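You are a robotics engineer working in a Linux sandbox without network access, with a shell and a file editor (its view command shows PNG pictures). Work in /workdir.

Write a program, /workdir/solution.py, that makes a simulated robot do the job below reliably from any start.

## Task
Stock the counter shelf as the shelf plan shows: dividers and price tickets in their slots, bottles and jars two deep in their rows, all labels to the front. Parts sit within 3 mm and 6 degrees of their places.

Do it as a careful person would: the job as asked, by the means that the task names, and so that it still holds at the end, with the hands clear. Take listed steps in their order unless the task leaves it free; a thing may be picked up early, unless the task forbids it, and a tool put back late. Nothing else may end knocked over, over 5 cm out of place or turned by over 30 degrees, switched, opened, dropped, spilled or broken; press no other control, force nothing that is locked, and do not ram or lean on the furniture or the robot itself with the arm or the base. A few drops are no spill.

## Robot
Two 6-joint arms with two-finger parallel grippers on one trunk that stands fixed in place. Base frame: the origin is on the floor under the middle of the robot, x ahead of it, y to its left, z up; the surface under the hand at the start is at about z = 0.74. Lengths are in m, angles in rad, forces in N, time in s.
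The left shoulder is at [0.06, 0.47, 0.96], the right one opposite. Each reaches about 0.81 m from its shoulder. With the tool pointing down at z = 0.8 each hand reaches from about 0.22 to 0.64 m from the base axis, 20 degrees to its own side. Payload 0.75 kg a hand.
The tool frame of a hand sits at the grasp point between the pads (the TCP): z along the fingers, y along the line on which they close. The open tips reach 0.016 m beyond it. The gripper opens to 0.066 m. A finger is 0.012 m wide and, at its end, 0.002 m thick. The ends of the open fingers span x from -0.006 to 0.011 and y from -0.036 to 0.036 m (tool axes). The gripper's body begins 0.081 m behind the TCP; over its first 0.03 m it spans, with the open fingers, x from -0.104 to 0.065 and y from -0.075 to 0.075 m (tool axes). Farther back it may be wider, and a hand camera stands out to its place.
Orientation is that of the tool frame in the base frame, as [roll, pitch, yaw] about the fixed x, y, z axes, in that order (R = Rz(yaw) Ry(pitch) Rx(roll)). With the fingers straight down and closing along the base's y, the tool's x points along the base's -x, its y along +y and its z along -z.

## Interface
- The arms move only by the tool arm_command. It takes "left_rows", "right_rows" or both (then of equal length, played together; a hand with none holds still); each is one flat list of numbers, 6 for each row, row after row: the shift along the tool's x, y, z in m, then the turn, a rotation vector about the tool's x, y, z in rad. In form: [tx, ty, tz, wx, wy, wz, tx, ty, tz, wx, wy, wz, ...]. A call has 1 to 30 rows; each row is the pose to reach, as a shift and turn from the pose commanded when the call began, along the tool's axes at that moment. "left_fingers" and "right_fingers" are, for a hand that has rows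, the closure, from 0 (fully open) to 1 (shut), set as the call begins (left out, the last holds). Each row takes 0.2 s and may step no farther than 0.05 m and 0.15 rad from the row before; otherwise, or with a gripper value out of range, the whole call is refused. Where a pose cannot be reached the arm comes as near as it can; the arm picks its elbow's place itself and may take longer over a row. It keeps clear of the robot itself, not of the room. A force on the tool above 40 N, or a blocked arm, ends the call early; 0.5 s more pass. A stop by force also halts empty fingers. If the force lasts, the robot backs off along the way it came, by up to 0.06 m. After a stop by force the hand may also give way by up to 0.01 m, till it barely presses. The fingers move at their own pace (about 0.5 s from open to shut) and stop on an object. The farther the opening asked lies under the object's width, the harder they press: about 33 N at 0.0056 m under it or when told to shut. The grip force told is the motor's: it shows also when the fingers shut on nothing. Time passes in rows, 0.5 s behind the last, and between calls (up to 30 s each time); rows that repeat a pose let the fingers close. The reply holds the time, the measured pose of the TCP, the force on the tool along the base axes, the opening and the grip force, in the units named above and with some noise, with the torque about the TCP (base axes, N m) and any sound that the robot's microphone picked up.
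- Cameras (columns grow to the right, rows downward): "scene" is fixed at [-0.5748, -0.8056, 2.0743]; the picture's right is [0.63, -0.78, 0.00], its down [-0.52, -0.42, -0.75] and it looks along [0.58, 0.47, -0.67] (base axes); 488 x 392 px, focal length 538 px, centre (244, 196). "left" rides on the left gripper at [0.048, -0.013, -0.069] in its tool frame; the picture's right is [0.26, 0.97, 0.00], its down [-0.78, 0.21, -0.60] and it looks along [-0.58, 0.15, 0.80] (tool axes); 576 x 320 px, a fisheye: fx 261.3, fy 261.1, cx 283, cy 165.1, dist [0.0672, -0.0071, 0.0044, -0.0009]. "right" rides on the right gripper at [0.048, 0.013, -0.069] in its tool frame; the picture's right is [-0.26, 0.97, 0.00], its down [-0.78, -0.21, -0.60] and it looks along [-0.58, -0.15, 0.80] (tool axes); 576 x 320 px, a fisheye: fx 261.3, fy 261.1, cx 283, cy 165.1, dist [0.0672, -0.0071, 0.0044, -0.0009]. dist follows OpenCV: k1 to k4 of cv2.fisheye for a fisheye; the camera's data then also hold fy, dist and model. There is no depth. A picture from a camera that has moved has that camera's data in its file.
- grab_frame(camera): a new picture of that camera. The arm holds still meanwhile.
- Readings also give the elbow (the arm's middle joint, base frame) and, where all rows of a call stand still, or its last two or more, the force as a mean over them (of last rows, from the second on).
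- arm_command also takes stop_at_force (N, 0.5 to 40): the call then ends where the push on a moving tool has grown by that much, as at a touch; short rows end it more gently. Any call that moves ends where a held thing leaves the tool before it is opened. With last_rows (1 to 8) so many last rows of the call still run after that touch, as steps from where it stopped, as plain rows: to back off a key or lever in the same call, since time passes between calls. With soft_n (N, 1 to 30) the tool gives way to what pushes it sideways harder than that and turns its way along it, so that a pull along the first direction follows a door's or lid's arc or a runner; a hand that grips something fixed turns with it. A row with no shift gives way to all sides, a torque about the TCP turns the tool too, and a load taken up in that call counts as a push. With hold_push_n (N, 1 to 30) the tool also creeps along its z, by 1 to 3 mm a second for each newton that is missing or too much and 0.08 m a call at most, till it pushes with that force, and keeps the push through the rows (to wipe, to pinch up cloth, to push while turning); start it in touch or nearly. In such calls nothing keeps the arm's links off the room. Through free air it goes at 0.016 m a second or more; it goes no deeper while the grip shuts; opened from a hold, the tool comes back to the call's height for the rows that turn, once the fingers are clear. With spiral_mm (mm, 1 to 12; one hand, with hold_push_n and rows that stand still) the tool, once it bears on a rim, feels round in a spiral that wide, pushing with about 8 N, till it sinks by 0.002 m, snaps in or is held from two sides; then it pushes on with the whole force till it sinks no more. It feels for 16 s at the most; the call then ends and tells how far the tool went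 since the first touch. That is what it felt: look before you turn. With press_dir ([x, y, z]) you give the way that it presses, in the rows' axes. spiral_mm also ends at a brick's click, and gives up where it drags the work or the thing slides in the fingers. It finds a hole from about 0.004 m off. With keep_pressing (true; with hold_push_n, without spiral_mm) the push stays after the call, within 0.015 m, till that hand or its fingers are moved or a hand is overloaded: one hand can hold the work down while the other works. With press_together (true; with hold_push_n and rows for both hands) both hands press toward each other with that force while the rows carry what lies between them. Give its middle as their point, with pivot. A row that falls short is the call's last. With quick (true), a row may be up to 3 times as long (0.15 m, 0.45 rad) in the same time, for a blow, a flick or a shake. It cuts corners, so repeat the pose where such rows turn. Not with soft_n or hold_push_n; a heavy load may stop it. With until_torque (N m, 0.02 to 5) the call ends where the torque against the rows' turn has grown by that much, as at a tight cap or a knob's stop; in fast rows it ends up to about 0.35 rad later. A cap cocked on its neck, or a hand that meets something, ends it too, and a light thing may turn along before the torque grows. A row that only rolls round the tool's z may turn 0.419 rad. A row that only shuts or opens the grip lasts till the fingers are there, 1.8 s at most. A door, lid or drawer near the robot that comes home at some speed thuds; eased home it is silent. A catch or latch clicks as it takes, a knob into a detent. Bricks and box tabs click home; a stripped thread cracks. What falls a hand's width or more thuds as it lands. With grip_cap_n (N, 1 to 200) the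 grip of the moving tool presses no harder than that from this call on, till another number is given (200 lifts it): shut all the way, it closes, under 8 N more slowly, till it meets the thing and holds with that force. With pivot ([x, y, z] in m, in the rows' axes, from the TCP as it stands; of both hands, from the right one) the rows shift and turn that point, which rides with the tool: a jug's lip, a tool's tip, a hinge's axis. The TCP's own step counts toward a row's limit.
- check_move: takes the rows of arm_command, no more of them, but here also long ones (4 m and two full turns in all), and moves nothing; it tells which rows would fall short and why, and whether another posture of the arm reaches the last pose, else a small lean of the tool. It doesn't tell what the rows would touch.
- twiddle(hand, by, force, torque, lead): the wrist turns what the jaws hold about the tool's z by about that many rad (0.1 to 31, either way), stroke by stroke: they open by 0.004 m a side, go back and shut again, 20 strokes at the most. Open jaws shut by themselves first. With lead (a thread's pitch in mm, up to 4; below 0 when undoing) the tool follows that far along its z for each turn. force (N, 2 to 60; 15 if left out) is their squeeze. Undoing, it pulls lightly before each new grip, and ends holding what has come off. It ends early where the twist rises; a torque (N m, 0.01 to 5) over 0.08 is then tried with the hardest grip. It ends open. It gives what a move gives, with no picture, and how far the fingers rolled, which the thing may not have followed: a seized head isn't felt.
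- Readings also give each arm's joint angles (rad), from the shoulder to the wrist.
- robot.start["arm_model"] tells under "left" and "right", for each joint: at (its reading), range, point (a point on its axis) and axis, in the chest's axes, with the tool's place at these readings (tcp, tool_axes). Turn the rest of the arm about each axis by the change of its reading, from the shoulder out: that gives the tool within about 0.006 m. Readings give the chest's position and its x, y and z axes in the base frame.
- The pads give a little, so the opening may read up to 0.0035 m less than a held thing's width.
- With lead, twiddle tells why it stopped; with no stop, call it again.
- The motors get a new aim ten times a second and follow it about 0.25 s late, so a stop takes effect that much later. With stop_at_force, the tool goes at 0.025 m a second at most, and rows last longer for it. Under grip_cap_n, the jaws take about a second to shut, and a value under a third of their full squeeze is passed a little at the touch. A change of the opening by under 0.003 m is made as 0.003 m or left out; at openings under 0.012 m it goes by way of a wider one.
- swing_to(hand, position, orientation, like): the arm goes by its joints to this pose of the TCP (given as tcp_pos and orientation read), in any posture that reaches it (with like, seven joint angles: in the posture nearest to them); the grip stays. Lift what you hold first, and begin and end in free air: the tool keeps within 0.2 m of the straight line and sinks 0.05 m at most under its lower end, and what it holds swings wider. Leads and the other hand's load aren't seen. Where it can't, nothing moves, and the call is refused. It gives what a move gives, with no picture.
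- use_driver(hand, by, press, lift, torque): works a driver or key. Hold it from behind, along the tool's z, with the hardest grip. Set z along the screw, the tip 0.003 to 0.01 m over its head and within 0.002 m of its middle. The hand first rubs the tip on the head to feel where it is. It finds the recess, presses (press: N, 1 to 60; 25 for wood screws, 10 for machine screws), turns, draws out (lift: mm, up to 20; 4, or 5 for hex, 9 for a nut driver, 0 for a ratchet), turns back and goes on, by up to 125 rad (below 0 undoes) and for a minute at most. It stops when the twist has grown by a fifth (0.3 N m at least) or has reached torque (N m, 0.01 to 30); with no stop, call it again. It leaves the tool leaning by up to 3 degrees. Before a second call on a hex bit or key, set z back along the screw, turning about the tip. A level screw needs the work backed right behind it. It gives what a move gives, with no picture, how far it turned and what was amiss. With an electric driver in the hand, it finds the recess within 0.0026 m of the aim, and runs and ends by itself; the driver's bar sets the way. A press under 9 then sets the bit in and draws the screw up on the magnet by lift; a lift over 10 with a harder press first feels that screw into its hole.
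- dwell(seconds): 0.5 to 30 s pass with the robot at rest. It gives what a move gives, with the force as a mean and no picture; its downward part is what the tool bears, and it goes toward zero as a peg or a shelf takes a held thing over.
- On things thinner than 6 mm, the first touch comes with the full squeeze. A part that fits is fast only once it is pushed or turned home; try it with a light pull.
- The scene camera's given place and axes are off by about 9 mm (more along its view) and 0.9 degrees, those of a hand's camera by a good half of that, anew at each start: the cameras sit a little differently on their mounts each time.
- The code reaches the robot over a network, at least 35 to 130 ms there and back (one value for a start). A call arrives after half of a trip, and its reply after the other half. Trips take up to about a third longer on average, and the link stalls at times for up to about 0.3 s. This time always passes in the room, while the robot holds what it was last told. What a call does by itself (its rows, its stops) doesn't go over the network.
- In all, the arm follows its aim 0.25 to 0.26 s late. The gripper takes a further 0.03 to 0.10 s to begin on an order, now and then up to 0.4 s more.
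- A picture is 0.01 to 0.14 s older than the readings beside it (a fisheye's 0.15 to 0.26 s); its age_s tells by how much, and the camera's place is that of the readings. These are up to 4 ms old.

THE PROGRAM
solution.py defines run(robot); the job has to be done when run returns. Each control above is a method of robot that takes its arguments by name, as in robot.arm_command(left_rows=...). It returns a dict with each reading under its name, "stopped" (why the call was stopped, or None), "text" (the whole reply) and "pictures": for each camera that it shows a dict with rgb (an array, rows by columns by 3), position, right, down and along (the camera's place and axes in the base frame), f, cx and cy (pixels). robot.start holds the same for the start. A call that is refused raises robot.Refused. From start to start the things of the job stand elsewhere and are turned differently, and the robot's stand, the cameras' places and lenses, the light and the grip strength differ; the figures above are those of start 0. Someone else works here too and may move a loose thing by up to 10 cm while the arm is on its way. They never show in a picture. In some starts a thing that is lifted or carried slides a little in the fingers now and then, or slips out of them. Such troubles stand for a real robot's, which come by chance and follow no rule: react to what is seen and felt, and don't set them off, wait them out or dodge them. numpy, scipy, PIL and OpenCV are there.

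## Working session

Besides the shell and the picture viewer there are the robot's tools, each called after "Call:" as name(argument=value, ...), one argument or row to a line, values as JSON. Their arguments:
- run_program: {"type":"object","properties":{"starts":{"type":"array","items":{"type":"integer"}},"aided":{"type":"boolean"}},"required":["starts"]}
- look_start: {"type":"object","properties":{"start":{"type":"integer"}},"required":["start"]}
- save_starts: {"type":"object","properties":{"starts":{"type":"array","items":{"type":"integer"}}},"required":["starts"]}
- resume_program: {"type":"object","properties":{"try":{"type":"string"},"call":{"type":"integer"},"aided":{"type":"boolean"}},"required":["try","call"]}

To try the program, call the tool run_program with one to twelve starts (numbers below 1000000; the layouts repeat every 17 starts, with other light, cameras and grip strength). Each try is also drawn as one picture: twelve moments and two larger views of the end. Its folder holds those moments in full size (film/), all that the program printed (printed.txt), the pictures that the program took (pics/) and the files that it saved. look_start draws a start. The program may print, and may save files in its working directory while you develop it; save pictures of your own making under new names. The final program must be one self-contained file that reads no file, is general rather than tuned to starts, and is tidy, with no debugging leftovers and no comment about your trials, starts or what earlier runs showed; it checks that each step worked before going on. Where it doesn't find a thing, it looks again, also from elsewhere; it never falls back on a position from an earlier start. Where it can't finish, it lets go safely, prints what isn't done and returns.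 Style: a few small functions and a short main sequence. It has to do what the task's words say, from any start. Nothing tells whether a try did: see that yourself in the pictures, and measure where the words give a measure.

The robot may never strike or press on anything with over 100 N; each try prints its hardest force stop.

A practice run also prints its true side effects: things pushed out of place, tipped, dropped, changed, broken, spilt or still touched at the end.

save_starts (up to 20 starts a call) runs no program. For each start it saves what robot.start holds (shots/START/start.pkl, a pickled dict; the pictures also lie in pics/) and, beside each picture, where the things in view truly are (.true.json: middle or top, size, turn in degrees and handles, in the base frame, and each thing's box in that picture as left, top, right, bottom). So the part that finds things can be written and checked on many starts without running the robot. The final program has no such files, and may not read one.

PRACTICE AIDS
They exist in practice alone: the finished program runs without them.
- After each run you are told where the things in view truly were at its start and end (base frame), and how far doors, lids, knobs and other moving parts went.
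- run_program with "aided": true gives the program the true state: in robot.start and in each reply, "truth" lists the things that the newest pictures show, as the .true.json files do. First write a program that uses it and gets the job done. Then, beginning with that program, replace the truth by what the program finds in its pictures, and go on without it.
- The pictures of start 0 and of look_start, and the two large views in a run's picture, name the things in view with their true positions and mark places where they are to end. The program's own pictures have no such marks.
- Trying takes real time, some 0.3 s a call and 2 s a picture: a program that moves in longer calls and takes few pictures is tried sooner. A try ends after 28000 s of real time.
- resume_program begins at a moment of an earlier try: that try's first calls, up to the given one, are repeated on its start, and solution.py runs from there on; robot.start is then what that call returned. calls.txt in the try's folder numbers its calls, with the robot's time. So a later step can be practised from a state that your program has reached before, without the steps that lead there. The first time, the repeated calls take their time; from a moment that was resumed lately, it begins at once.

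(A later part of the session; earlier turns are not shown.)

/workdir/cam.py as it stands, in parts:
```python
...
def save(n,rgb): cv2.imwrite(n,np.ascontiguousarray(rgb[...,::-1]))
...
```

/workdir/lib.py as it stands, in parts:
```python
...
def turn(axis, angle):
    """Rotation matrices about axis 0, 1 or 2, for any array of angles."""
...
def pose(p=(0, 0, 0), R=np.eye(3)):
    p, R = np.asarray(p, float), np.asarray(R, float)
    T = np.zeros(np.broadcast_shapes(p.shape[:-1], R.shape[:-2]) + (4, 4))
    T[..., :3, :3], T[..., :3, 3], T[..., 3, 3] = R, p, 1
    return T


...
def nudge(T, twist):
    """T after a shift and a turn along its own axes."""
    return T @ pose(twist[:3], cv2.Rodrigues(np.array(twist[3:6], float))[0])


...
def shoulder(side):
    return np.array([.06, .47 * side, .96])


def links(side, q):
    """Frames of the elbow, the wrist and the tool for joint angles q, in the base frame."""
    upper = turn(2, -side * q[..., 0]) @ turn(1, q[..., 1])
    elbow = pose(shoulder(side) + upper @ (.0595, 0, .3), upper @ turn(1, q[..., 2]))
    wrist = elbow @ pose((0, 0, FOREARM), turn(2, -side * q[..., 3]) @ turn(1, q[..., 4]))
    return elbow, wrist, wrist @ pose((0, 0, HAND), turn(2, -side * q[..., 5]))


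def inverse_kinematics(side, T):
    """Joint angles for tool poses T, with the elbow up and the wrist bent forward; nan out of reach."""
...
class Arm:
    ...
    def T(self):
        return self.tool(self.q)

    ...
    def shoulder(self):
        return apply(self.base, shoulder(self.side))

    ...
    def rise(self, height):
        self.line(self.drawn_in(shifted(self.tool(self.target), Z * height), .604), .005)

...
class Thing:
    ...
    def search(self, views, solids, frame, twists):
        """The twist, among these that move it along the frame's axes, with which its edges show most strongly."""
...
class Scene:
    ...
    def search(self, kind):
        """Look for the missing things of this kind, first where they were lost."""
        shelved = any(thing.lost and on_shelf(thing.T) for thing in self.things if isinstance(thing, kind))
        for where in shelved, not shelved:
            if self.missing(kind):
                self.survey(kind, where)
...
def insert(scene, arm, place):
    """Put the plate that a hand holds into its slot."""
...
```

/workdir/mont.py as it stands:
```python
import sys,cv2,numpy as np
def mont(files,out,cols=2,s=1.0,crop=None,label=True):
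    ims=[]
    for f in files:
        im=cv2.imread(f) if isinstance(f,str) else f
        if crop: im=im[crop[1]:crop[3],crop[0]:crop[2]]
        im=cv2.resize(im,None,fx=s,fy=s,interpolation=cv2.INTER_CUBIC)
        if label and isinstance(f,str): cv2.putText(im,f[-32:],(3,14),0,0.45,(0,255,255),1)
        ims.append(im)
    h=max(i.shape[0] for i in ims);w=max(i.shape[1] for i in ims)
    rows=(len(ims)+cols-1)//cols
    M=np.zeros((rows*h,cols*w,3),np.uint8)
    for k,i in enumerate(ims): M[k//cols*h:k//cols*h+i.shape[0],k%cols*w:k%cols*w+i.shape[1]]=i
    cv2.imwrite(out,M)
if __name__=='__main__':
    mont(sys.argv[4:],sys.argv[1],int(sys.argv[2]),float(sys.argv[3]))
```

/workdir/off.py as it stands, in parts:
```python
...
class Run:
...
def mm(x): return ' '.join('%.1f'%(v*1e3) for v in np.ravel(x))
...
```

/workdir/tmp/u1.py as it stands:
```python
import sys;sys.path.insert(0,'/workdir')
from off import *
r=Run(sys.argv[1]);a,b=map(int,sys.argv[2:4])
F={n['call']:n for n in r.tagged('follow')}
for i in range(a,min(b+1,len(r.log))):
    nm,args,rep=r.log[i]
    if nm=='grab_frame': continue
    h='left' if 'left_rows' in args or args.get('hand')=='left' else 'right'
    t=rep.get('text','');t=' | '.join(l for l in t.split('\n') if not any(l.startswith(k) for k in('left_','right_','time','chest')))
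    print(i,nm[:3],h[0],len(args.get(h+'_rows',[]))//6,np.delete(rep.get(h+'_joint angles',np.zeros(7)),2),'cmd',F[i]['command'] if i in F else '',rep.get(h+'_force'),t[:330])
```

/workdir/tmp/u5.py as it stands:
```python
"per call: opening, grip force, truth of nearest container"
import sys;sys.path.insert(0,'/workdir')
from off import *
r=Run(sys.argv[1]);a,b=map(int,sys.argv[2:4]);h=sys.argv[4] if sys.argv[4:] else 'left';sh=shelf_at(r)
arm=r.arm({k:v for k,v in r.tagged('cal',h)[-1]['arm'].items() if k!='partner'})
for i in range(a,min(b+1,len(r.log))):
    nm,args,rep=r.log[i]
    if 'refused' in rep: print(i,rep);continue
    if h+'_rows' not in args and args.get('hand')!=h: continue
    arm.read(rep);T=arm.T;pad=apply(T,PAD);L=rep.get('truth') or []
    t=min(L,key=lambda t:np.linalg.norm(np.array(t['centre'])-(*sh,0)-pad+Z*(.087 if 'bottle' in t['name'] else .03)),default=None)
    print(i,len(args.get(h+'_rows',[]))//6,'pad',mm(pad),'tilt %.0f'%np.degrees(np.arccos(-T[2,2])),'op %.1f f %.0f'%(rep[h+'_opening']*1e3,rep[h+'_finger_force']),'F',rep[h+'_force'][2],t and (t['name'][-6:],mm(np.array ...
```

```bash
cd /workdir; export OMP_NUM_THREADS=1 OPENBLAS_NUM_THREADS=1; python3 tmp/u1.py 019_start58 478 490 | cut -c1-420; echo; python3 tmp/u1.py 019_start55 398 406| cut -c1-420;python3 tmp/u1.py 019_start55 462 467| cut -c1-420; echo;  python3 tmp/u1.py 019_start61 505 512| cut -c1-420; echo;  python3 tmp/u1.py 019_start62 934 939| cut -c1-420
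```

```text
478 arm l 6 [ 0.34   0.724  1.023  0.213  0.703 -0.227] cmd [ 0.3419  0.7293  0.9903  0.218   0.7041 -0.231 ] [-7.0, 2.7, -0.8] left joints allow a turn about the tool's z of: [2.793, -3.316]
479 arm l 2 [ 0.34   0.724  1.023  0.213  0.703 -0.227] cmd [ 0.3419  0.7293  0.9903  0.218   0.7041 -0.231 ] [-6.7, 2.6, 0.5] left joints allow a turn about the tool's z of: [2.793, -3.316]
480 arm l 8 [ 0.34   0.737  1.002  0.213  0.705 -0.227] cmd [ 0.3417  0.734   0.997   0.22    0.7058 -0.2315] [0.7, 0.0, 1.8] left joints allow a turn about the tool's z of: [2.793, -3.316]
481 arm l 2 [ 0.342  0.737  1.002  0.211  0.705 -0.227] cmd  [-2.9, 0.9, 3.6] left joints allow a turn about the tool's z of: [2.793, -3.316]
482 arm l 16 [ 0.344  0.721  0.813  0.183  0.911 -0.182] cmd [ 0.3417  0.6496  0.8072  0.1911  0.8979 -0.1846] [-0.3, -0.3, -5.8] left joints allow a turn about the tool's z of: [2.793, -3.142]
483 arm l 18 [ 0.333  0.681  0.972  0.19   0.904 -0.194] cmd  [-8.5, 2.1, -5.0] left joints allow a turn about the tool's z of: [2.793, -3.142] | stops so far: 1 | stopped in row 4 (left hand): the arm was blocked; the commanded pose is now the measured one
484 arm l 16 [ 0.335  0.675  0.716  0.176  1.127 -0.157] cmd [ 0.3352  0.6705  0.7172  0.1725  1.1268 -0.1567] [-10.5, 3.5, -6.6] left joints allow a turn about the tool's z of: [2.793, -3.142] | stops so far: 1
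485 swi l 0 [ 0.335  0.689  0.717  0.176  1.131 -0.157] cmd  [-0.7, 0.1, -1.3] stops so far: 1
486 arm l 25 [ 0.335  0.679  0.97   0.18   1.031 -0.178] cmd  [1.5, 0.1, -2.0] left joints allow a turn about the tool's z of: [2.793, -3.142] | stops so far: 2 | stopped in row 5 (left hand): the arm was blocked; the commanded pose is now the measured one
487 arm l 19 [ 0.335  0.672  0.679  0.171  1.292 -0.141] cmd [ 0.3374  0.6832  0.6531  0.1665  1.3026 -0.139 ] [-10.8, 3.0, -7.4] left joints allow a turn about the tool's z of: [2.793, -3.142] | stops so far: 2
488 swi l 0 [ 0.335  0.686  0.681  0.169  1.295 -0.141] cmd  [0.8, -0.3, -0.3] stops so far: 2
489 arm l 17 [0.599 0.677 0.794 0.049 0.958 0.033] cmd [0.6007 0.6515 0.7966 0.0471 0.9404 0.0335] [-7.8, 6.7, -6.2] left joints allow a turn about the tool's z of: [2.967, -2.967] | stops so far: 2
490 arm r 21 [ 0.801  0.628  1.189  0.094  0.433 -0.047] cmd [ 0.7971  0.6097  1.1821  0.0879  0.4253 -0.0451] [-4.5, -5.6, 0.3] right joints allow a turn about the tool's z of: [3.142, -2.967] | stops so far: 2

398 arm r 2 [0.869 1.154 0.653 1.911 0.185 1.141] cmd [0.8695 1.1408 0.6422 1.8929 0.1834 1.1601] [-1.8, -4.0, 4.4] right joints allow a turn about the tool's z of: [1.92, -4.189]
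399 arm r 10 [0.869 1.15  0.656 1.894 0.183 1.157] cmd [0.8689 1.1366 0.66   1.8878 0.1876 1.1621] [-0.6, 0.0, 2.3] right joints allow a turn about the tool's z of: [1.92, -4.189]
400 arm r 10 [0.869 1.141 0.663 1.911 0.185 1.14 ] cmd [0.8684 1.1341 0.6611 1.8882 0.1889 1.1621] [0.2, 1.2, 1.2] right joints allow a turn about the tool's z of: [1.92, -4.189]
401 arm r 2 [0.867 1.143 0.665 1.911 0.188 1.141] cmd  [0.5, 0.5, 3.9] right joints allow a turn about the tool's z of: [1.92, -4.189]
402 arm r 30 [0.867 1.131 0.642 1.414 0.182 1.646] cmd  [0.6, -0.5, -3.0] right joints allow a turn about the tool's z of: [1.396, -4.712] | stops so far: 1 | stopped in row 30 (right hand): the arm was blocked; the commanded pose is now the measured one
403 arm r 30 [0.867 1.127 0.62  1.143 0.197 1.922] cmd  [1.1, -0.1, -4.0] right joints allow a turn about the tool's z of: [1.047, -5.061] | stops so far: 2 | stopped in row 18 (right hand): the arm was blocked; the commanded pose is now the measured one
404 arm r 26 [0.864 1.012 0.831 1.443 0.18  1.606] cmd  [-3.4, -4.0, 1.1] right joints allow a turn about the tool's z of: [1.396, -4.712] | stops so far: 3 | stopped in row 7 (right hand): the arm was blocked; the commanded pose is now the measured one
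405 arm r 30 [0.866 1.011 0.798 1.159 0.197 1.899] cmd  [0.6, 1.2, -2.3] right joints allow a turn about the tool's z of: [1.047, -5.061] | stops so far: 4 | stopped in row 23 (right hand): the arm was blocked; the commanded pose is now the measured one
406 arm r 25 [0.857 0.913 0.967 1.271 0.192 1.78 ] cmd  [-3.2, -3.8, -1.3] right joints allow a turn about the tool's z of: [1.222, -4.887] | stops so far: 5 | stopped in row 5 (right hand): the arm was blocked; the commanded pose is now the measured one
464 arm l 4 [ 0.85   1.018  0.33  -0.463  0.812  0.452] cmd [ 0.8548  0.9978  0.3021 -0.4695  0.8095  0.4447] [-4.5, 5.9, -4.2] left joints allow a turn about the tool's z of: [3.491, -2.618] | stops so far: 12
465 arm l 11 [ 0.848  1.016  0.506 -0.508  0.707  0.522] cmd  [-6.8, 8.0, -3.4] left joints allow a turn about the tool's z of: [3.491, -2.443] | stops so far: 13 | stopped in row 7 (left hand): the arm was blocked; the commanded pose is now the measured one
466 arm r 2 [ 0.602  0.576  1.831  2.69   0.564 -2.88 ] cmd  [-0.3, 0.1, -0.4] right joints allow a turn about the tool's z of: [5.934, -0.175] | stops so far: 13
467 arm r 8 [ 0.572  0.403  2.002  2.637  0.576 -2.843] cmd [ 0.5757  0.3766  1.9983  2.6329  0.5498 -2.8397] [4.1, 2.6, -1.8] right joints allow a turn about the tool's z of: [5.76, -0.175] | stops so far: 13

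505 arm l 10 [ 0.323  1.105  0.719 -1.801  0.346  1.798] cmd [ 0.3239  1.0941  0.7163 -1.8031  0.3539  1.799 ] [-2.0, 0.9, 1.5] left joints allow a turn about the tool's z of: [4.887, -1.222]
506 arm l 10 [ 0.325  1.108  0.703 -1.766  0.354  1.763] cmd [ 0.3247  1.0909  0.7184 -1.8094  0.3568  1.8041] [-1.8, 1.1, 1.3] left joints allow a turn about the tool's z of: [4.887, -1.222]
507 arm l 2 [ 0.325  1.107  0.709 -1.784  0.354  1.777] cmd  [1.1, -0.7, 3.4] left joints allow a turn about the tool's z of: [4.887, -1.222]
508 arm l 25 [ 0.325  1.091  0.702 -1.559  0.346  1.538] cmd  [1.6, -1.3, -3.5] left joints allow a turn about the tool's z of: [4.538, -1.571] | stops so far: 1 | stopped in row 18 (left hand): the arm was blocked; the commanded pose is now the measured one
509 arm l 30 [ 0.325  1.091  0.684 -1.429  0.349  1.396] cmd  [2.2, -1.1, -2.7] left joints allow a turn about the tool's z of: [4.363, -1.571] | stops so far: 2 | stopped in row 10 (left hand): the arm was blocked; the commanded pose is now the measured one
510 arm l 30 [ 0.332  1.005  0.815 -1.428  0.354  1.386] cmd  [-6.3, 1.8, -0.8] left joints allow a turn about the tool's z of: [4.363, -1.571] | stops so far: 3 | stopped in row 5 (left hand): the arm was blocked; the commanded pose is now the measured one
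511 arm l 29 [ 0.328  1.011  0.77  -1.246  0.367  1.19 ] cmd  [0.7, -1.0, -1.6] left joints allow a turn about the tool's z of: [4.189, -1.92] | stops so far: 4 | stopped in row 14 (left hand): the arm was blocked; the commanded pose is now the measured one
512 arm l 30 [ 0.33   0.991  0.796 -1.159  0.382  1.096] cmd  [-2.1, 1.0, -0.9] left joints allow a turn about the tool's z of: [4.189, -1.92] | stops so far: 5 | stopped in row 5 (left hand): the arm was blocked; the commanded pose is now the measured one

934 arm l 2 [ 0.284  0.815  0.969 -0.379  0.532 -2.583] cmd [ 0.2834  0.8114  0.9471 -0.3793  0.533  -2.5868] [-7.4, 2.3, 0.4] left joints allow a turn about the tool's z of: [0.349, -5.585]
935 arm l 2 [ 0.284  0.819  0.96  -0.379  0.538 -2.587] cmd  [-8.5, 1.8, 0.6] left joints allow a turn about the tool's z of: [0.349, -5.585]
936 arm l 16 [ 0.283  0.778  0.82  -0.29   0.703 -2.695] cmd [ 0.2834  0.7089  0.8032 -0.2921  0.6999 -2.6998] [1.1, 0.0, -6.4] left joints allow a turn about the tool's z of: [0.349, -5.76]
937 arm l 24 [ 0.284  0.723  1.061 -0.318  0.641 -2.66 ] cmd  [-7.9, 1.5, -3.6] left joints allow a turn about the tool's z of: [0.349, -5.585] | stops so far: 1 | stopped in row 5 (left hand): the arm was blocked; the commanded pose is now the measured one
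938 arm l 20 [ 0.284  0.672  0.836 -0.236  0.871 -2.777] cmd [ 0.2854  0.6652  0.8183 -0.2387  0.8857 -2.7781] [-6.1, 1.9, -5.1] left joints allow a turn about the tool's z of: [0.175, -5.76] | stops so far: 1
939 swi l 0 [ 0.284  0.688  0.836 -0.234  0.878 -2.777] cmd  [0.8, 0.4, -1.2] stops so far: 1
```

```bash
cd /workdir; export OMP_NUM_THREADS=1 OPENBLAS_NUM_THREADS=1; python3 tmp/u5.py 019_start58 478 490 left; echo; python3 tmp/u5.py 019_start55 398 406 left; echo;  python3 tmp/u5.py 019_start61 505 512 left
```

```text
478 6 pad 201.1 289.5 927.9 tilt 40 op 48.0 f 0 F -0.8 ('bottle', '1.9 -1.5 -85.9', 0)  
479 2 pad 201.2 289.4 928.1 tilt 40 op 48.0 f 0 F 0.5 ('bottle', '1.8 -1.4 -86.1', 0)  
480 8 pad 204.6 287.6 928.4 tilt 40 op 48.0 f 0 F 1.8 ('bottle', '-1.6 0.4 -86.4', 0)  
481 2 pad 204.5 287.4 928.1 tilt 40 op 28.6 f 30 F 3.6 ('bottle', '-1.5 0.6 -86.1', 0)  
482 16 pad 204.5 285.7 992.1 tilt 40 op 28.6 f 29 F -5.8 ('bottle', '-1.5 -0.7 -86.1', 0)  
483 18 pad 180.9 301.0 953.3 tilt 34 op 28.6 f 29 F -5.0 ('bottle', '-7.9 2.0 -86.3', 5) stopped in row 4 (left hand): the arm was blocked; the comma 
484 16 pad 182.1 298.7 1037.1 tilt 36 op 28.4 f 30 F -6.6 ('bottle', '-5.1 0.3 -86.1', 2)  
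485 0 pad 182.2 298.6 1026.7 tilt 35 op 28.4 f 29 F -1.3 ('bottle', '-6.2 1.4 -85.7', 4)  
486 25 pad 158.5 307.4 942.7 tilt 27 op 28.4 f 29 F -2.0 ('bottle', '-17.5 5.6 -84.7', 12) stopped in row 5 (left hand): the arm was blocked; the comma 
487 19 pad 157.8 306.9 1036.8 tilt 29 op 28.4 f 29 F -7.4 ('bottle', '-14.8 4.1 -84.8', 9)  
488 0 pad 157.8 306.9 1027.2 tilt 28 op 28.4 f 29 F -0.3 ('bottle', '-16.8 5.1 -84.2', 11)  
489 17 pad 126.7 159.0 1022.8 tilt 40 op 28.4 f 29 F -6.2 ('bottle', '1.3 -2.0 -86.8', 2)  


505 10 pad 289.6 273.4 927.0 tilt 80 op 47.7 f 0 F 1.5 ('bottle', '0.4 -0.4 -85.0', 0)  
506 10 pad 290.7 274.8 930.4 tilt 80 op 47.7 f 0 F 1.3 ('bottle', '-0.7 -1.8 -88.4', 0)  
507 2 pad 290.3 274.1 930.1 tilt 80 op 28.7 f 21 F 3.4 ('bottle', '-0.3 -1.1 -88.1', 0)  
508 25 pad 288.2 273.7 931.9 tilt 77 op 28.7 f 21 F -3.5 ('bottle', '-2.2 0.3 -88.9', 2) stopped in row 18 (left hand): the arm was blocked; the comm 
509 30 pad 288.0 273.4 932.1 tilt 76 op 28.7 f 21 F -2.7 ('bottle', '-4.0 1.6 -89.1', 3) stopped in row 10 (left hand): the arm was blocked; the comm 
510 30 pad 272.9 273.4 933.2 tilt 73 op 28.7 f 21 F -0.8 ('bottle', '0.1 3.6 -88.2', 2) stopped in row 5 (left hand): the arm was blocked; the comma 
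511 29 pad 275.2 275.1 939.0 tilt 72 op 28.7 f 22 F -1.6 ('bottle', '-1.2 3.9 -88.0', 3) stopped in row 14 (left hand): the arm was blocked; the comm 
512 30 pad 269.6 276.3 934.5 tilt 69 op 28.9 f 21 F -0.9 ('bottle', '1.4 4.7 -87.5', 3) stopped in row 5 (left hand): the arm was blocked; the comma 
```

```bash
cd /workdir; export OMP_NUM_THREADS=1 OPENBLAS_NUM_THREADS=1; cat > tmp/b1.py <<'E'
"commanded joints by row for a call"
import sys,re;sys.path.insert(0,'/workdir')
from off import *
def commands(r):
    cmd={};out={}
    for i,(nm,args,rep) in enumerate(r.log):
        if 'refused' in rep: continue
        for h,s in ('left',1),('right',-1):
            q=np.delete(rep[h+'_joint angles'],2) if h+'_joint angles' in rep else None
            if nm=='swing_to' and args['hand']==h: cmd[h]=pose(args['position'],Rotation.from_euler('xyz',args['orientation']).as_matrix())
            if h+'_rows' in args:
                rows=np.reshape(args[h+'_rows'],(-1,6));T=np.array([cmd[h]]+[nudge(cmd[h],x) for x in rows]);out[i]=h,s,T,q0[h],q
                cmd[h]=T[-1] if not rep['stopped'] else links(s,q)[2]
        if 'left_joint angles' in rep: q0={h:np.delete(rep[h+'_joint angles'],2) for h in('left','right')}
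    return out
if __name__=='__main__':
  for run,c in [a.split('@') for a in sys.argv[1:]]:
    r=Run('019_start'+run);h,s,T,q0,q=commands(r)[int(c)];rep=r.log[int(c)][2];m=re.search(r'row (\d+)',rep['stopped'] or '');k=int(m.group(1)) if m else len(T)-1
    Q=inverse_kinematics(s,T);t0=next(r.log[j][2]['time'] for j in range(int(c)-1,0,-1) if 'time' in r.log[j][2])
    print(run,c,'row',k,'dt %.1f'%(rep['time']-t0),'q0',q0[:3],'q',q[:3],'tcp0',mm(links(s,q0)[2][:3,3]),'tcp',mm(links(s,q)[2][:3,3]))
    for j in sorted({0,1,2,k//2,k-1,k}): print('    ',j,Q[j],'cmd-q0 tcp',mm((T[j]-links(s,q0)[2])[:3,3]))
E
python3 tmp/b1.py 58@482 58@483 58@486 55@402 55@465 61@508 61@510 62@937
```

```text
58 482 row 16 dt 3.9 q0 [0.342 0.737 1.002] q [0.344 0.721 0.813] tcp0 682.4 219.7 941.6 tcp 681.6 216.8 1006.5
     0 [ 0.3417  0.734   0.997   0.22    0.7058 -0.2315] cmd-q0 tcp 0.6 -1.2 4.3
     1 [ 0.3417  0.7018  0.9849  0.2185  0.7101 -0.2269] cmd-q0 tcp 2.2 -1.7 30.5
     2 [ 0.3417  0.6697  0.9727  0.217   0.7144 -0.2223] cmd-q0 tcp 2.8 -1.9 56.9
     8 [ 0.3417  0.6541  0.9076  0.204   0.7942 -0.2043] cmd-q0 tcp 0.2 -1.7 84.7
     15 [ 0.3417  0.6496  0.8072  0.1911  0.8979 -0.1846] cmd-q0 tcp -2.9 -1.5 117.1
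     16 [ 0.3417  0.6496  0.8072  0.1911  0.8979 -0.1846] cmd-q0 tcp -2.9 -1.5 117.1
58 483 row 4 dt 1.4 q0 [0.344 0.721 0.813] q [0.333 0.681 0.972] tcp0 681.6 216.8 1006.5 tcp 659.5 231.3 967.2
     0 [ 0.3417  0.6496  0.8072  0.1911  0.8979 -0.1846] cmd-q0 tcp -2.2 1.4 52.3
     1 [ 0.3332  0.5711  0.9049  0.1959  0.8977 -0.1959] cmd-q0 tcp -17.9 12.1 61.3
     2 [ 0.3282  0.5035  0.9649  0.1989  0.9074 -0.2006] cmd-q0 tcp -32.0 19.6 77.3
     3 [ 0.3228  0.4407  1.0132  0.2015  0.9238 -0.2043] cmd-q0 tcp -46.1 27.0 93.4
     4 [ 0.3228  0.4407  1.0132  0.2015  0.9238 -0.2043] cmd-q0 tcp -46.1 27.0 93.4
58 486 row 5 dt 1.6 q0 [0.335 0.689 0.717] q [0.335 0.679 0.97 ] tcp0 659.4 227.8 1041.3 tcp 638.3 236.2 956.5
     0 [ 0.3348  0.6755  0.7161  0.1759  1.1268 -0.157 ] cmd-q0 tcp -0.3 0.3 9.6
     1 [ 0.3368  0.5793  0.8014  0.1817  1.0847 -0.1652] cmd-q0 tcp -12.4 2.8 40.9
     2 [ 0.3368  0.5315  0.8864  0.1841  1.0486 -0.1704] cmd-q0 tcp -20.7 5.9 39.7
     4 [ 0.3368  0.433   1.0565  0.1896  0.9796 -0.181 ] cmd-q0 tcp -40.5 13.4 37.1
     5 [ 0.3368  0.382   1.1416  0.1925  0.947  -0.1863] cmd-q0 tcp -52.1 17.6 35.6
55 402 row 30 dt 6.9 q0 [0.867 1.143 0.665] q [0.867 1.131 0.642] tcp0 539.8 149.7 925.8 tcp 538.8 149.3 928.6
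     0 [0.8684 1.1341 0.6611 1.8882 0.1889 1.1621] cmd-q0 tcp -0.9 1.3 8.1
     1 [0.8684 1.0989 0.661  1.8787 0.1885 1.1751] cmd-q0 tcp -0.7 1.6 35.4
     2 [0.8684 1.0638 0.6609 1.8691 0.1881 1.188 ] cmd-q0 tcp -1.1 1.2 62.6
     15 [0.8684 1.0291 0.6374 1.6146 0.1767 1.446 ] cmd-q0 tcp -1.2 0.1 91.9
     29 [0.8684 1.0035 0.6179 1.3404 0.1807 1.7238] cmd-q0 tcp -2.3 -1.4 111.9
     30 [0.8684 1.002  0.616  1.3209 0.1813 1.7437] cmd-q0 tcp -2.3 -1.5 113.3
55 465 row 7 dt 1.9 q0 [0.85  1.018 0.33 ] q [0.848 1.016 0.506] tcp0 598.3 -44.6 1037.0 tcp 599.0 -45.6 976.2
     0 [ 0.8548  0.9978  0.3021 -0.4695  0.8095  0.4447] cmd-q0 tcp -2.7 -1.3 28.5
     1 [ 0.8548  0.9398  0.3489 -0.4804  0.7875  0.4622] cmd-q0 tcp -5.9 2.4 54.1
     2 [ 0.8548  0.9281  0.3806 -0.4883  0.7694  0.4739] cmd-q0 tcp -6.0 2.2 51.5
     3 [ 0.8548  0.9178  0.4123 -0.4975  0.7502  0.4869] cmd-q0 tcp -6.0 1.8 48.1
     6 [ 0.8548  0.8928  0.5076 -0.5315  0.6878  0.5334] cmd-q0 tcp -5.8 0.6 34.1
     7 [ 0.8548  0.8869  0.5393 -0.5458  0.6651  0.5522] cmd-q0 tcp -5.8 0.0 28.0
61 508 row 18 dt 4.1 q0 [0.325 1.107 0.709] q [0.325 1.091 0.702] tcp0 812.6 287.9 936.9 tcp 810.7 288.5 937.4
     0 [ 0.3247  1.0909  0.7184 -1.8094  0.3568  1.8041] cmd-q0 tcp -0.3 0.4 9.8
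     1 [ 0.325   1.0527  0.723  -1.8072  0.3551  1.7965] cmd-q0 tcp -0.8 0.1 36.8
     2 [ 0.3252  1.0145  0.7275 -1.8051  0.3533  1.7889] cmd-q0 tcp -2.1 0.1 63.8
     9 [ 0.3253  0.983   0.7007 -1.6775  0.347   1.6542] cmd-q0 tcp -3.0 0.7 92.2
     17 [ 0.3253  0.957   0.6777 -1.5316  0.3504  1.5002] cmd-q0 tcp -4.8 2.3 113.4
     18 [ 0.3253  0.9544  0.6741 -1.5133  0.3509  1.481 ] cmd-q0 tcp -5.0 2.4 115.9
61 510 row 5 dt 1.9 q0 [0.325 1.091 0.684] q [0.332 1.005 0.815] tcp0 810.6 288.5 937.3 tcp 796.2 288.7 940.8
     0 [ 0.325  1.091  0.684 -1.429  0.349  1.396] cmd-q0 tcp 0.0 0.0 0.0
     1 [ 0.3277  1.0202  0.7173 -1.4265  0.3512  1.3891] cmd-q0 tcp -3.4 -0.6 38.3
     2 [ 0.3304  0.9494  0.7505 -1.4241  0.3535  1.3822] cmd-q0 tcp -8.9 -0.5 76.2
     4 [ 0.3374  0.8283  0.8392 -1.3351  0.3674  1.2891] cmd-q0 tcp -25.6 1.1 118.0
     5 [ 0.3411  0.7758  0.8658 -1.2694  0.3785  1.2196] cmd-q0 tcp -33.9 2.0 138.9
62 937 row 5 dt 1.6 q0 [0.283 0.778 0.82 ] q [0.284 0.723 1.061] tcp0 744.2 309.5 995.9 tcp 712.5 318.5 937.3
     0 [ 0.2834  0.7089  0.8032 -0.2921  0.6999 -2.6998] cmd-q0 tcp -2.0 0.4 56.6
     1 [ 0.2834  0.6474  0.9068 -0.305   0.6713 -2.6808] cmd-q0 tcp -14.4 4.3 56.6
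     2 [ 0.2834  0.5824  0.9954 -0.3142  0.6503 -2.669 ] cmd-q0 tcp -27.7 8.3 63.7
     4 [ 0.2833  0.4397  1.1724 -0.3281  0.621  -2.6514] cmd-q0 tcp -60.1 17.8 81.2
     5 [ 0.2833  0.3658  1.2546 -0.3312  0.6148 -2.6476] cmd-q0 tcp -78.4 23.1 91.2
```

```bash
cd /workdir; export OMP_NUM_THREADS=1 OPENBLAS_NUM_THREADS=1; cat > tmp/b2.py <<'E'
"rising shoulder calls: radii, load, lag"
import sys,re;sys.path.insert(0,'/workdir');sys.path.insert(0,'/workdir/tmp')
from off import *
from b1 import commands
rows=[]
for d in sorted(glob.glob('/workdir/runs/01[789]*')):
    r=Run(d);C=commands(r);st=int(d.split('start')[1])
    for i,(h,s,T,q0,q) in C.items():
        rep=r.log[i][2];m=re.search(r'row (\d+)',rep['stopped'] or '');k=int(m.group(1)) if m else len(T)-1
        if rep['stopped'] and 'blocked' not in rep['stopped'] or 'out of reach' in rep['text']: continue
        Q=inverse_kinematics(s,T[:k+1]);op=rep[h+'_opening'];f=rep[h+'_finger_force']
        load=0 if f<8 else 3.2 if .025<op<.031 else 2.3 if op>.045 else .5
        if np.isnan(Q).any() or Q[-1,1]>Q[:,1].min()+1e-4 or Q[-1,1]>Q[0,1]-.015: continue
        rr=[np.hypot(*(L[:2,3]-shoulder(s)[:2])) for L in links(s,q)]
        rows.append((st,i,s,load,*rr,q[1]-Q[-1,1],q0[1]-q[1],bool(rep['stopped']),links(s,q)[2][2,3]))
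np.save('tmp/rise.npy',np.array(rows,float))
E
python3 tmp/b2.py; python3 - <<'E'
import numpy as np
np.set_printoptions(precision=3,suppress=True,linewidth=200)
A=np.load('/workdir/tmp/rise.npy')
for load in 0,.5,2.3,3.2:
    B=A[A[:,3]==load];print('load',load,len(B))
    x=B[:,5]
    for lo in np.arange(.3,.62,.03):
        b=B[(x>=lo)&(x<lo+.03)]
        if len(b): print('  wrist r %.2f n %3d tcp r %.2f..%.2f lag pct'%(lo,len(b),b[:,6].min(),b[:,6].max()),np.percentile(b[:,7],[0,10,50,90,100]),'blocked',int(b[:,9].sum()))
B=A[(A[:,3]>2)&(A[:,5]>.49)];B=B[np.lexsort((B[:,1],B[:,0]))]
print(len(B))
for b in B[:110]: print(' '.join('%g'%round(v,3) for v in b))
E
```

```text
load 0 2190
  wrist r 0.30 n  94 tcp r 0.30..0.48 lag pct [-0.13  -0.114  0.03   0.037  0.054] blocked 0
  wrist r 0.33 n 109 tcp r 0.29..0.52 lag pct [0.014 0.031 0.034 0.039 0.053] blocked 0
  wrist r 0.36 n 135 tcp r 0.33..0.56 lag pct [-0.139  0.03   0.037  0.04   0.053] blocked 0
  wrist r 0.39 n 156 tcp r 0.35..0.56 lag pct [-0.15  -0.111  0.039  0.044  0.058] blocked 0
  wrist r 0.42 n 167 tcp r 0.38..0.61 lag pct [-0.126 -0.016  0.041  0.051  0.057] blocked 0
  wrist r 0.45 n 141 tcp r 0.41..0.62 lag pct [-0.133  0.036  0.044  0.049  0.063] blocked 0
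  wrist r 0.48 n 142 tcp r 0.43..0.67 lag pct [0.017 0.037 0.047 0.053 0.064] blocked 0
  wrist r 0.51 n 116 tcp r 0.51..0.70 lag pct [0.027 0.042 0.049 0.056 0.072] blocked 0
  wrist r 0.54 n 156 tcp r 0.53..0.73 lag pct [0.018 0.044 0.051 0.057 0.075] blocked 0
  wrist r 0.57 n  10 tcp r 0.55..0.69 lag pct [0.04  0.047 0.055 0.061 0.064] blocked 0
load 0.5 495
  wrist r 0.30 n  18 tcp r 0.36..0.39 lag pct [0.029 0.031 0.033 0.037 0.039] blocked 0
  wrist r 0.33 n  23 tcp r 0.35..0.44 lag pct [0.032 0.032 0.036 0.039 0.04 ] blocked 0
  wrist r 0.36 n  24 tcp r 0.31..0.44 lag pct [0.005 0.035 0.039 0.041 0.043] blocked 0
  wrist r 0.39 n  30 tcp r 0.31..0.53 lag pct [0.031 0.034 0.04  0.045 0.048] blocked 0
  wrist r 0.42 n  21 tcp r 0.37..0.55 lag pct [0.001 0.033 0.043 0.045 0.046] blocked 0
  wrist r 0.45 n  24 tcp r 0.40..0.58 lag pct [0.003 0.038 0.045 0.049 0.051] blocked 0
  wrist r 0.48 n  43 tcp r 0.41..0.61 lag pct [-0.002  0.006  0.046  0.052  0.055] blocked 0
  wrist r 0.51 n  51 tcp r 0.50..0.69 lag pct [-0.     0.008  0.048  0.054  0.296] blocked 2
  wrist r 0.54 n 123 tcp r 0.50..0.68 lag pct [0.003 0.022 0.052 0.057 0.064] blocked 0
  wrist r 0.57 n 102 tcp r 0.50..0.69 lag pct [-0.001  0.02   0.054  0.061  0.073] blocked 0
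  wrist r 0.60 n   1 tcp r 0.66..0.66 lag pct [0.026 0.026 0.026 0.026 0.026] blocked 0
load 2.3 195
  wrist r 0.30 n   6 tcp r 0.36..0.43 lag pct [0.015 0.02  0.036 0.041 0.044] blocked 0
  wrist r 0.33 n  13 tcp r 0.38..0.47 lag pct [0.022 0.024 0.039 0.044 0.061] blocked 0
  wrist r 0.36 n   8 tcp r 0.37..0.48 lag pct [0.023 0.027 0.041 0.051 0.06 ] blocked 0
  wrist r 0.39 n  23 tcp r 0.42..0.58 lag pct [0.029 0.033 0.047 0.06  0.066] blocked 0
  wrist r 0.42 n  14 tcp r 0.52..0.57 lag pct [0.032 0.033 0.046 0.057 0.07 ] blocked 0
  wrist r 0.45 n  20 tcp r 0.46..0.65 lag pct [-0.071 -0.07   0.049  0.058  0.06 ] blocked 0
  wrist r 0.48 n  30 tcp r 0.48..0.65 lag pct [0.013 0.036 0.054 0.068 0.077] blocked 0
  wrist r 0.51 n  24 tcp r 0.50..0.67 lag pct [0.011 0.037 0.056 0.073 0.076] blocked 0
  wrist r 0.54 n  27 tcp r 0.55..0.72 lag pct [0.04  0.045 0.057 0.067 0.079] blocked 0
  wrist r 0.57 n   8 tcp r 0.70..0.77 lag pct [0.043 0.057 0.081 0.09  0.091] blocked 0
load 3.2 255
  wrist r 0.30 n   1 tcp r 0.44..0.44 lag pct [0.055 0.055 0.055 0.055 0.055] blocked 0
  wrist r 0.33 n   2 tcp r 0.44..0.48 lag pct [0.042 0.044 0.05  0.056 0.057] blocked 0
  wrist r 0.36 n  11 tcp r 0.48..0.56 lag pct [0.045 0.046 0.052 0.055 0.059] blocked 0
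  wrist r 0.39 n   9 tcp r 0.44..0.56 lag pct [0.044 0.046 0.052 0.057 0.058] blocked 0
  wrist r 0.42 n  27 tcp r 0.51..0.62 lag pct [0.047 0.05  0.055 0.061 0.064] blocked 0
  wrist r 0.45 n  15 tcp r 0.53..0.60 lag pct [0.05  0.051 0.059 0.067 0.069] blocked 0
  wrist r 0.48 n  27 tcp r 0.50..0.64 lag pct [0.05  0.056 0.062 0.07  0.094] blocked 0
  wrist r 0.51 n  82 tcp r 0.53..0.71 lag pct [0.011 0.058 0.067 0.08  0.357] blocked 7
  wrist r 0.54 n  41 tcp r 0.61..0.75 lag pct [0.005 0.069 0.128 0.297 0.33 ] blocked 26
  wrist r 0.57 n  36 tcp r 0.61..0.78 lag pct [0.051 0.102 0.133 0.289 0.356] blocked 34
252
37 351 1 3.2 0.22 0.52 0.578 0.058 0.002 0 1.032
37 464 1 3.2 0.195 0.494 0.585 0.062 0.037 0 1.027
37 471 1 3.2 0.194 0.494 0.582 0.06 0.14 0 1.036
37 719 1 3.2 0.224 0.524 0.58 0.059 0.039 0 1.011
37 791 -1 2.3 0.259 0.555 0.671 0.059 0.014 0 0.923
37 824 -1 2.3 0.255 0.55 0.62 0.054 0 0 0.915
37 881 -1 2.3 0.22 0.505 0.623 0.055 0.091 0 0.924
37 931 -1 2.3 0.224 0.521 0.578 0.055 0.371 0 0.943
37 970 -1 2.3 0.225 0.522 0.625 0.057 0.019 0 0.955
37 976 -1 2.3 0.227 0.517 0.623 0.051 0.007 0 0.925
37 1003 -1 2.3 0.217 0.5 0.617 0.055 0.095 0 0.921
37 1008 -1 2.3 0.212 0.491 0.607 0.048 0 0 0.916
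38 394 1 3.2 0.263 0.559 0.734 0.061 0.048 0 1.026
38 496 -1 3.2 0.235 0.535 0.685 0.062 0.026 0 1.028
38 528 1 3.2 0.202 0.494 0.643 0.063 0.075 0 0.998
38 534 1 3.2 0.237 0.537 0.687 0.064 -0.002 0 1.023
38 590 1 3.2 0.237 0.537 0.689 0.064 0.002 0 1.024
38 613 1 3.2 0.239 0.539 0.689 0.068 0.028 0 1.022
38 618 1 3.2 0.234 0.534 0.685 0.066 0 0 1.022
38 648 1 3.2 0.237 0.537 0.69 0.069 -0.001 0 1.027
38 701 1 3.2 0.256 0.556 0.628 0.066 0.051 0 1.001
38 763 -1 3.2 0.218 0.518 0.633 0.057 0.033 0 1.035
38 825 -1 3.2 0.217 0.517 0.632 0.057 0.005 0 1.032
38 879 -1 3.2 0.222 0.521 0.633 0.059 0.014 0 1.035
38 913 -1 2.3 0.226 0.514 0.643 0.05 0 0 0.928
38 1104 -1 2.3 0.223 0.507 0.6 0.039 0.098 0 0.9
38 1136 -1 2.3 0.21 0.497 0.589 0.047 0.082 0 0.923
42 344 1 3.2 0.235 0.535 0.678 0.067 0 0 1.03
42 374 1 3.2 0.208 0.508 0.635 0.065 0 0 1.028
42 398 1 3.2 0.216 0.516 0.636 0.063 0.045 0 1.002
42 482 1 3.2 0.221 0.521 0.624 0.062 0.031 0 1.025
42 511 1 3.2 0.215 0.515 0.623 0.068 0.028 0 1.027
42 538 1 3.2 0.228 0.528 0.626 0.067 0 0 1.025
42 562 1 3.2 0.237 0.537 0.624 0.067 0.027 0 1
42 600 1 3.2 0.199 0.496 0.575 0.06 0.163 0 1.022
42 632 1 3.2 0.23 0.529 0.578 0.069 0.007 0 1.023
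42 638 1 3.2 0.229 0.529 0.577 0.067 0.012 0 1.024
42 644 1 3.2 0.229 0.529 0.577 0.065 0.007 0 1.023
42 650 1 3.2 0.23 0.529 0.577 0.069 0.005 0 1.023
42 662 1 3.2 0.223 0.523 0.575 0.011 0.007 0 1.009
42 671 1 3.2 0.232 0.532 0.578 0.063 0.008 0 1.023
42 679 1 3.2 0.232 0.532 0.577 0.061 0.012 0 1.022
42 703 1 3.2 0.232 0.532 0.578 0.059 0.007 0 1.021
42 724 -1 2.3 0.261 0.561 0.701 0.04 0.011 0 0.97
42 729 -1 2.3 0.262 0.56 0.701 0.046 0 0 0.938
42 753 -1 2.3 0.266 0.564 0.698 0.044 0.073 0 0.931
42 782 -1 2.3 0.263 0.56 0.696 0.041 0.077 0 0.932
42 819 -1 2.3 0.234 0.524 0.653 0.042 0.012 0 0.939
42 844 -1 2.3 0.236 0.526 0.655 0.044 0.087 0 0.933
42 879 -1 2.3 0.222 0.508 0.601 0.042 0.012 0 0.936
42 911 -1 2.3 0.21 0.498 0.613 0.037 0.011 0 0.937
44 407 1 3.2 0.254 0.554 0.696 0.071 0.036 0 0.99
44 417 1 3.2 0.234 0.534 0.657 0.209 0.1 1 1.006
44 425 1 3.2 0.254 0.552 0.69 0.005 0.117 0 1.03
44 445 1 3.2 0.27 0.553 0.678 0.069 0.035 0 1.055
44 447 1 3.2 0.26 0.537 0.664 0.06 0.058 0 1.089
44 448 1 3.2 0.252 0.522 0.647 0.064 0.051 0 1.115
44 449 1 3.2 0.247 0.505 0.629 0.094 0.027 0 1.144
47 340 1 3.2 0.24 0.54 0.675 0.066 0 0 1.033
47 443 1 3.2 0.226 0.526 0.57 0.06 0.011 0 1.029
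47 451 1 3.2 0.226 0.526 0.57 0.06 0.007 0 1.029
47 457 1 3.2 0.225 0.525 0.57 0.053 0.023 0 1.029
47 463 1 3.2 0.226 0.525 0.573 0.025 0.022 0 0.994
47 541 -1 2.3 0.216 0.498 0.629 0.055 0.005 0 0.923
52 405 1 3.2 0.233 0.533 0.6 0.064 0.035 0 1.012
52 486 -1 2.3 0.267 0.566 0.697 0.059 0.001 0 0.935
52 495 -1 2.3 0.275 0.567 0.696 0.071 0.014 0 0.875
53 474 -1 2.3 0.241 0.535 0.6 0.046 0 0 0.933
53 515 -1 2.3 0.252 0.546 0.598 0.057 0.086 0 0.916
53 520 -1 2.3 0.261 0.557 0.596 0.057 0 0 0.915
53 539 -1 2.3 0.265 0.563 0.601 0.063 0.063 0 0.922
53 615 -1 2.3 0.223 0.499 0.508 0.055 0.105 0 0.895
53 621 -1 2.3 0.254 0.549 0.546 0.058 0 0 0.922
53 626 -1 2.3 0.265 0.551 0.548 0.064 0.007 0 0.868
55 402 -1 3.2 0.297 0.591 0.783 0.129 0.012 1 0.929
55 403 -1 3.2 0.296 0.592 0.783 0.113 0.004 1 0.932
55 404 -1 3.2 0.286 0.575 0.764 0.248 0.115 1 0.931
55 405 -1 3.2 0.286 0.577 0.765 0.116 0.001 1 0.937
55 406 -1 3.2 0.274 0.56 0.744 0.235 0.098 1 0.935
55 407 -1 3.2 0.274 0.564 0.745 0.126 -0.005 1 0.939
55 408 -1 3.2 0.262 0.543 0.721 0.256 0.085 1 0.928
55 409 -1 3.2 0.262 0.549 0.723 0.127 -0.001 1 0.937
55 410 -1 3.2 0.255 0.535 0.704 0.279 0.045 1 0.92
55 411 -1 3.2 0.255 0.543 0.708 0.137 0 1 0.936
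55 458 1 3.2 0.226 0.524 0.692 0.068 0.277 0 1.097
55 465 1 3.2 0.286 0.586 0.746 0.129 0.002 1 0.976
55 472 1 3.2 0.282 0.578 0.737 0.051 0.037 0 1.023
55 616 -1 2.3 0.215 0.503 0.646 0.013 0.028 0 0.955
55 630 -1 2.3 0.224 0.514 0.664 0.043 0.021 0 0.962
55 704 -1 2.3 0.225 0.509 0.57 0.059 0 0 0.918
55 710 -1 2.3 0.238 0.507 0.57 0.051 0.026 0 0.868
55 763 -1 2.3 0.25 0.541 0.607 0.054 0.017 0 0.875
55 898 -1 2.3 0.243 0.533 0.601 0.057 0.089 0 0.897
55 904 -1 2.3 0.227 0.521 0.646 0.011 0.077 0 0.955
56 461 1 3.2 0.233 0.533 0.587 0.068 0.033 0 1.008
56 522 -1 2.3 0.287 0.586 0.731 0.076 0.013 0 0.922
56 556 -1 2.3 0.24 0.514 0.625 0.056 0.021 0 0.872
56 559 -1 2.3 0.24 0.515 0.626 0.059 0.017 0 0.872
58 457 1 3.2 0.221 0.512 0.622 0.067 0.073 0 0.993
58 462 1 3.2 0.242 0.542 0.708 0.061 -0.001 0 1.032
58 483 1 3.2 0.235 0.534 0.645 0.24 0.04 1 0.967
58 486 1 3.2 0.235 0.534 0.624 0.297 0.01 1 0.957
58 495 1 3.2 0.237 0.536 0.662 0.066 0 0 0.969
58 514 1 3.2 0.263 0.56 0.695 0.124 0.003 0 0.973
58 515 1 3.2 0.259 0.551 0.68 0.327 0.023 1 0.947
58 518 1 3.2 0.258 0.553 0.663 0.33 0.017 1 0.945
58 521 1 3.2 0.253 0.552 0.646 0.29 0.002 1 0.969
58 524 1 3.2 0.25 0.549 0.627 0.292 0.003 1 0.971
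58 527 1 3.2 0.247 0.547 0.611 0.293 0.014 1 0.978
58 558 1 3.2 0.269 0.566 0.727 0.122 0.005 0 0.962
```

```bash
cd /workdir; export OMP_NUM_THREADS=1 OPENBLAS_NUM_THREADS=1; cat > tmp/b3.py <<'E'
"shoulder torque from the wrench reading against lag"
import sys,re;sys.path.insert(0,'/workdir');sys.path.insert(0,'/workdir/tmp')
from off import *
from b1 import commands
rows=[]
for d in sorted(glob.glob('/workdir/runs/01[789]*')):
    r=Run(d);C=commands(r);st=int(d.split('start')[1])
    for i,(h,s,T,q0,q) in C.items():
        rep=r.log[i][2]
        if rep['stopped'] or 'out of reach' in rep['text']: continue
        Q=inverse_kinematics(s,T);op=rep[h+'_opening'];f=rep[h+'_finger_force']
        load=0 if f<8 else 3.2 if .025<op<.031 else 2.3 if op>.045 else .5
        if np.isnan(Q).any(): continue
        L=links(s,q);rr=[np.hypot(*(l[:2,3]-shoulder(s)[:2])) for l in L]
        ax=turn(2,-s*q[0])@Y;F=np.array(rep[h+'_force']);M=np.array(rep[h+'_ft_torque'])
        tau=[ax@(np.cross(L[2][:3,3]-p,F)+M) for p in (shoulder(s),L[0][:3,3])]
        rows.append((st,i,s,load,*rr,q[1]-Q[-1,1],tau[0],q0[1]-q[1],q[2]-Q[-1,2],tau[1],rep['time']))
np.save('tmp/tau.npy',np.array(rows,float))
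E
python3 tmp/b3.py; python3 - <<'E'
import numpy as np
np.set_printoptions(precision=3,suppress=True,linewidth=200)
A=np.load('/workdir/tmp/tau.npy')
for lo in np.arange(-.01,.1,.01):
    b=A[(A[:,7]>=lo)&(A[:,7]<lo+.01)]
    if len(b): print('lag %.2f n %4d'%(lo,len(b)),np.percentile(b[:,8],[0,10,50,90,100]),'k',np.median(b[:,8]/b[:,7]))
B=A[A[:,7]>.076]
for b in B[:70]: print(' '.join('%g'%round(v,3) for v in b[[0,1,2,3,4,5,6,7,8,9,12]]),' k %.0f'%(b[8]/b[7]))
E
```

```text
lag -0.01 n 1172 [-11.098  -2.067  -0.368   0.719   3.167] k 115.66463000204874
lag 0.00 n 5329 [-9.844 -1.42  -0.351  0.679  3.568] k -70.29010665659254
lag 0.01 n 2594 [-7.582 -1.243 -0.004  1.272  4.08 ] k -0.2820839475238757
lag 0.02 n  784 [-6.497 -1.246  0.069  1.515  3.775] k 2.5738028319537145
lag 0.03 n  775 [-4.391 -0.182  0.401  1.52   4.761] k 11.365059961159732
lag 0.04 n  893 [-1.655 -0.313  0.458  1.703  3.955] k 10.390749715191163
lag 0.05 n  566 [-2.252 -0.341  0.723  2.987  4.354] k 13.711117057562099
lag 0.06 n  160 [-1.85   0.608  2.576  4.256 13.83 ] k 39.75999619516672
lag 0.07 n   41 [-0.558  0.82   3.461  4.363  4.579] k 47.840822218258985
lag 0.08 n    7 [2.199 2.505 4.499 5.135 5.209] k 55.43495350118689
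lag 0.09 n    3 [3.88  4.079 4.875 5.559 5.73 ] k 53.70096817171774
44 449 1 3.2 0.247 0.505 0.629 0.094 3.88 0.027 1092.7  k 41
44 450 1 3.2 0.234 0.482 0.608 0.084 2.708 0.069 1095.1  k 32
58 514 1 3.2 0.263 0.56 0.695 0.124 6.186 0.003 1236.1  k 50
58 516 1 3.2 0.259 0.559 0.684 0.113 6.262 0.002 1242.2  k 55
58 558 1 3.2 0.269 0.566 0.727 0.122 6.745 0.005 1339.1  k 55
58 676 -1 2.3 0.247 0.539 0.665 0.076 3.24 0.082 1647  k 42
58 750 -1 2.3 0.238 0.508 0.622 0.077 2.758 0.012 1808.4  k 36
59 463 1 3.2 0.235 0.535 0.683 0.081 4.499 0.03 1201.7  k 56
59 476 1 3.2 0.238 0.534 0.681 0.081 5.085 0.007 1231.8  k 63
59 572 1 3.2 0.238 0.538 0.627 0.077 4.579 0.026 1432.2  k 60
62 1006 1 3.2 0.28 0.58 0.72 0.093 5.73 0.009 2409.5  k 61
62 1090 -1 2.3 0.294 0.584 0.768 0.088 5.209 0.019 2597.3  k 59
62 1097 -1 2.3 0.299 0.582 0.766 0.09 4.989 0.027 2612.4  k 55
62 1100 -1 2.3 0.299 0.582 0.766 0.091 4.875 0.028 2617.8  k 54
62 1160 -1 2.3 0.284 0.572 0.721 0.086 2.199 0.014 2782.7  k 26
62 1221 -1 2.3 0.252 0.543 0.663 0.079 1.673 0 2962.3  k 21
63 866 1 3.2 0.225 0.525 0.638 0.079 4.228 0 2449.9  k 53
63 874 1 3.2 0.225 0.523 0.639 0.077 4.336 0.002 2466.8  k 56
63 904 1 3.2 0.226 0.524 0.637 0.078 4.468 0.002 2527.1  k 57
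63 912 1 3.2 0.225 0.523 0.638 0.077 3.718 0 2543.6  k 48
63 938 1 3.2 0.243 0.543 0.664 0.084 3.936 0.024 2598.5  k 47
63 1001 1 3.2 0.241 0.54 0.669 0.079 4.216 0.046 2733  k 54
64 429 1 0 0.296 0.591 0.628 1.741 0.38 0.002 1012.5  k 0<stdin>:6: RuntimeWarning: divide by zero encountered in divide
```

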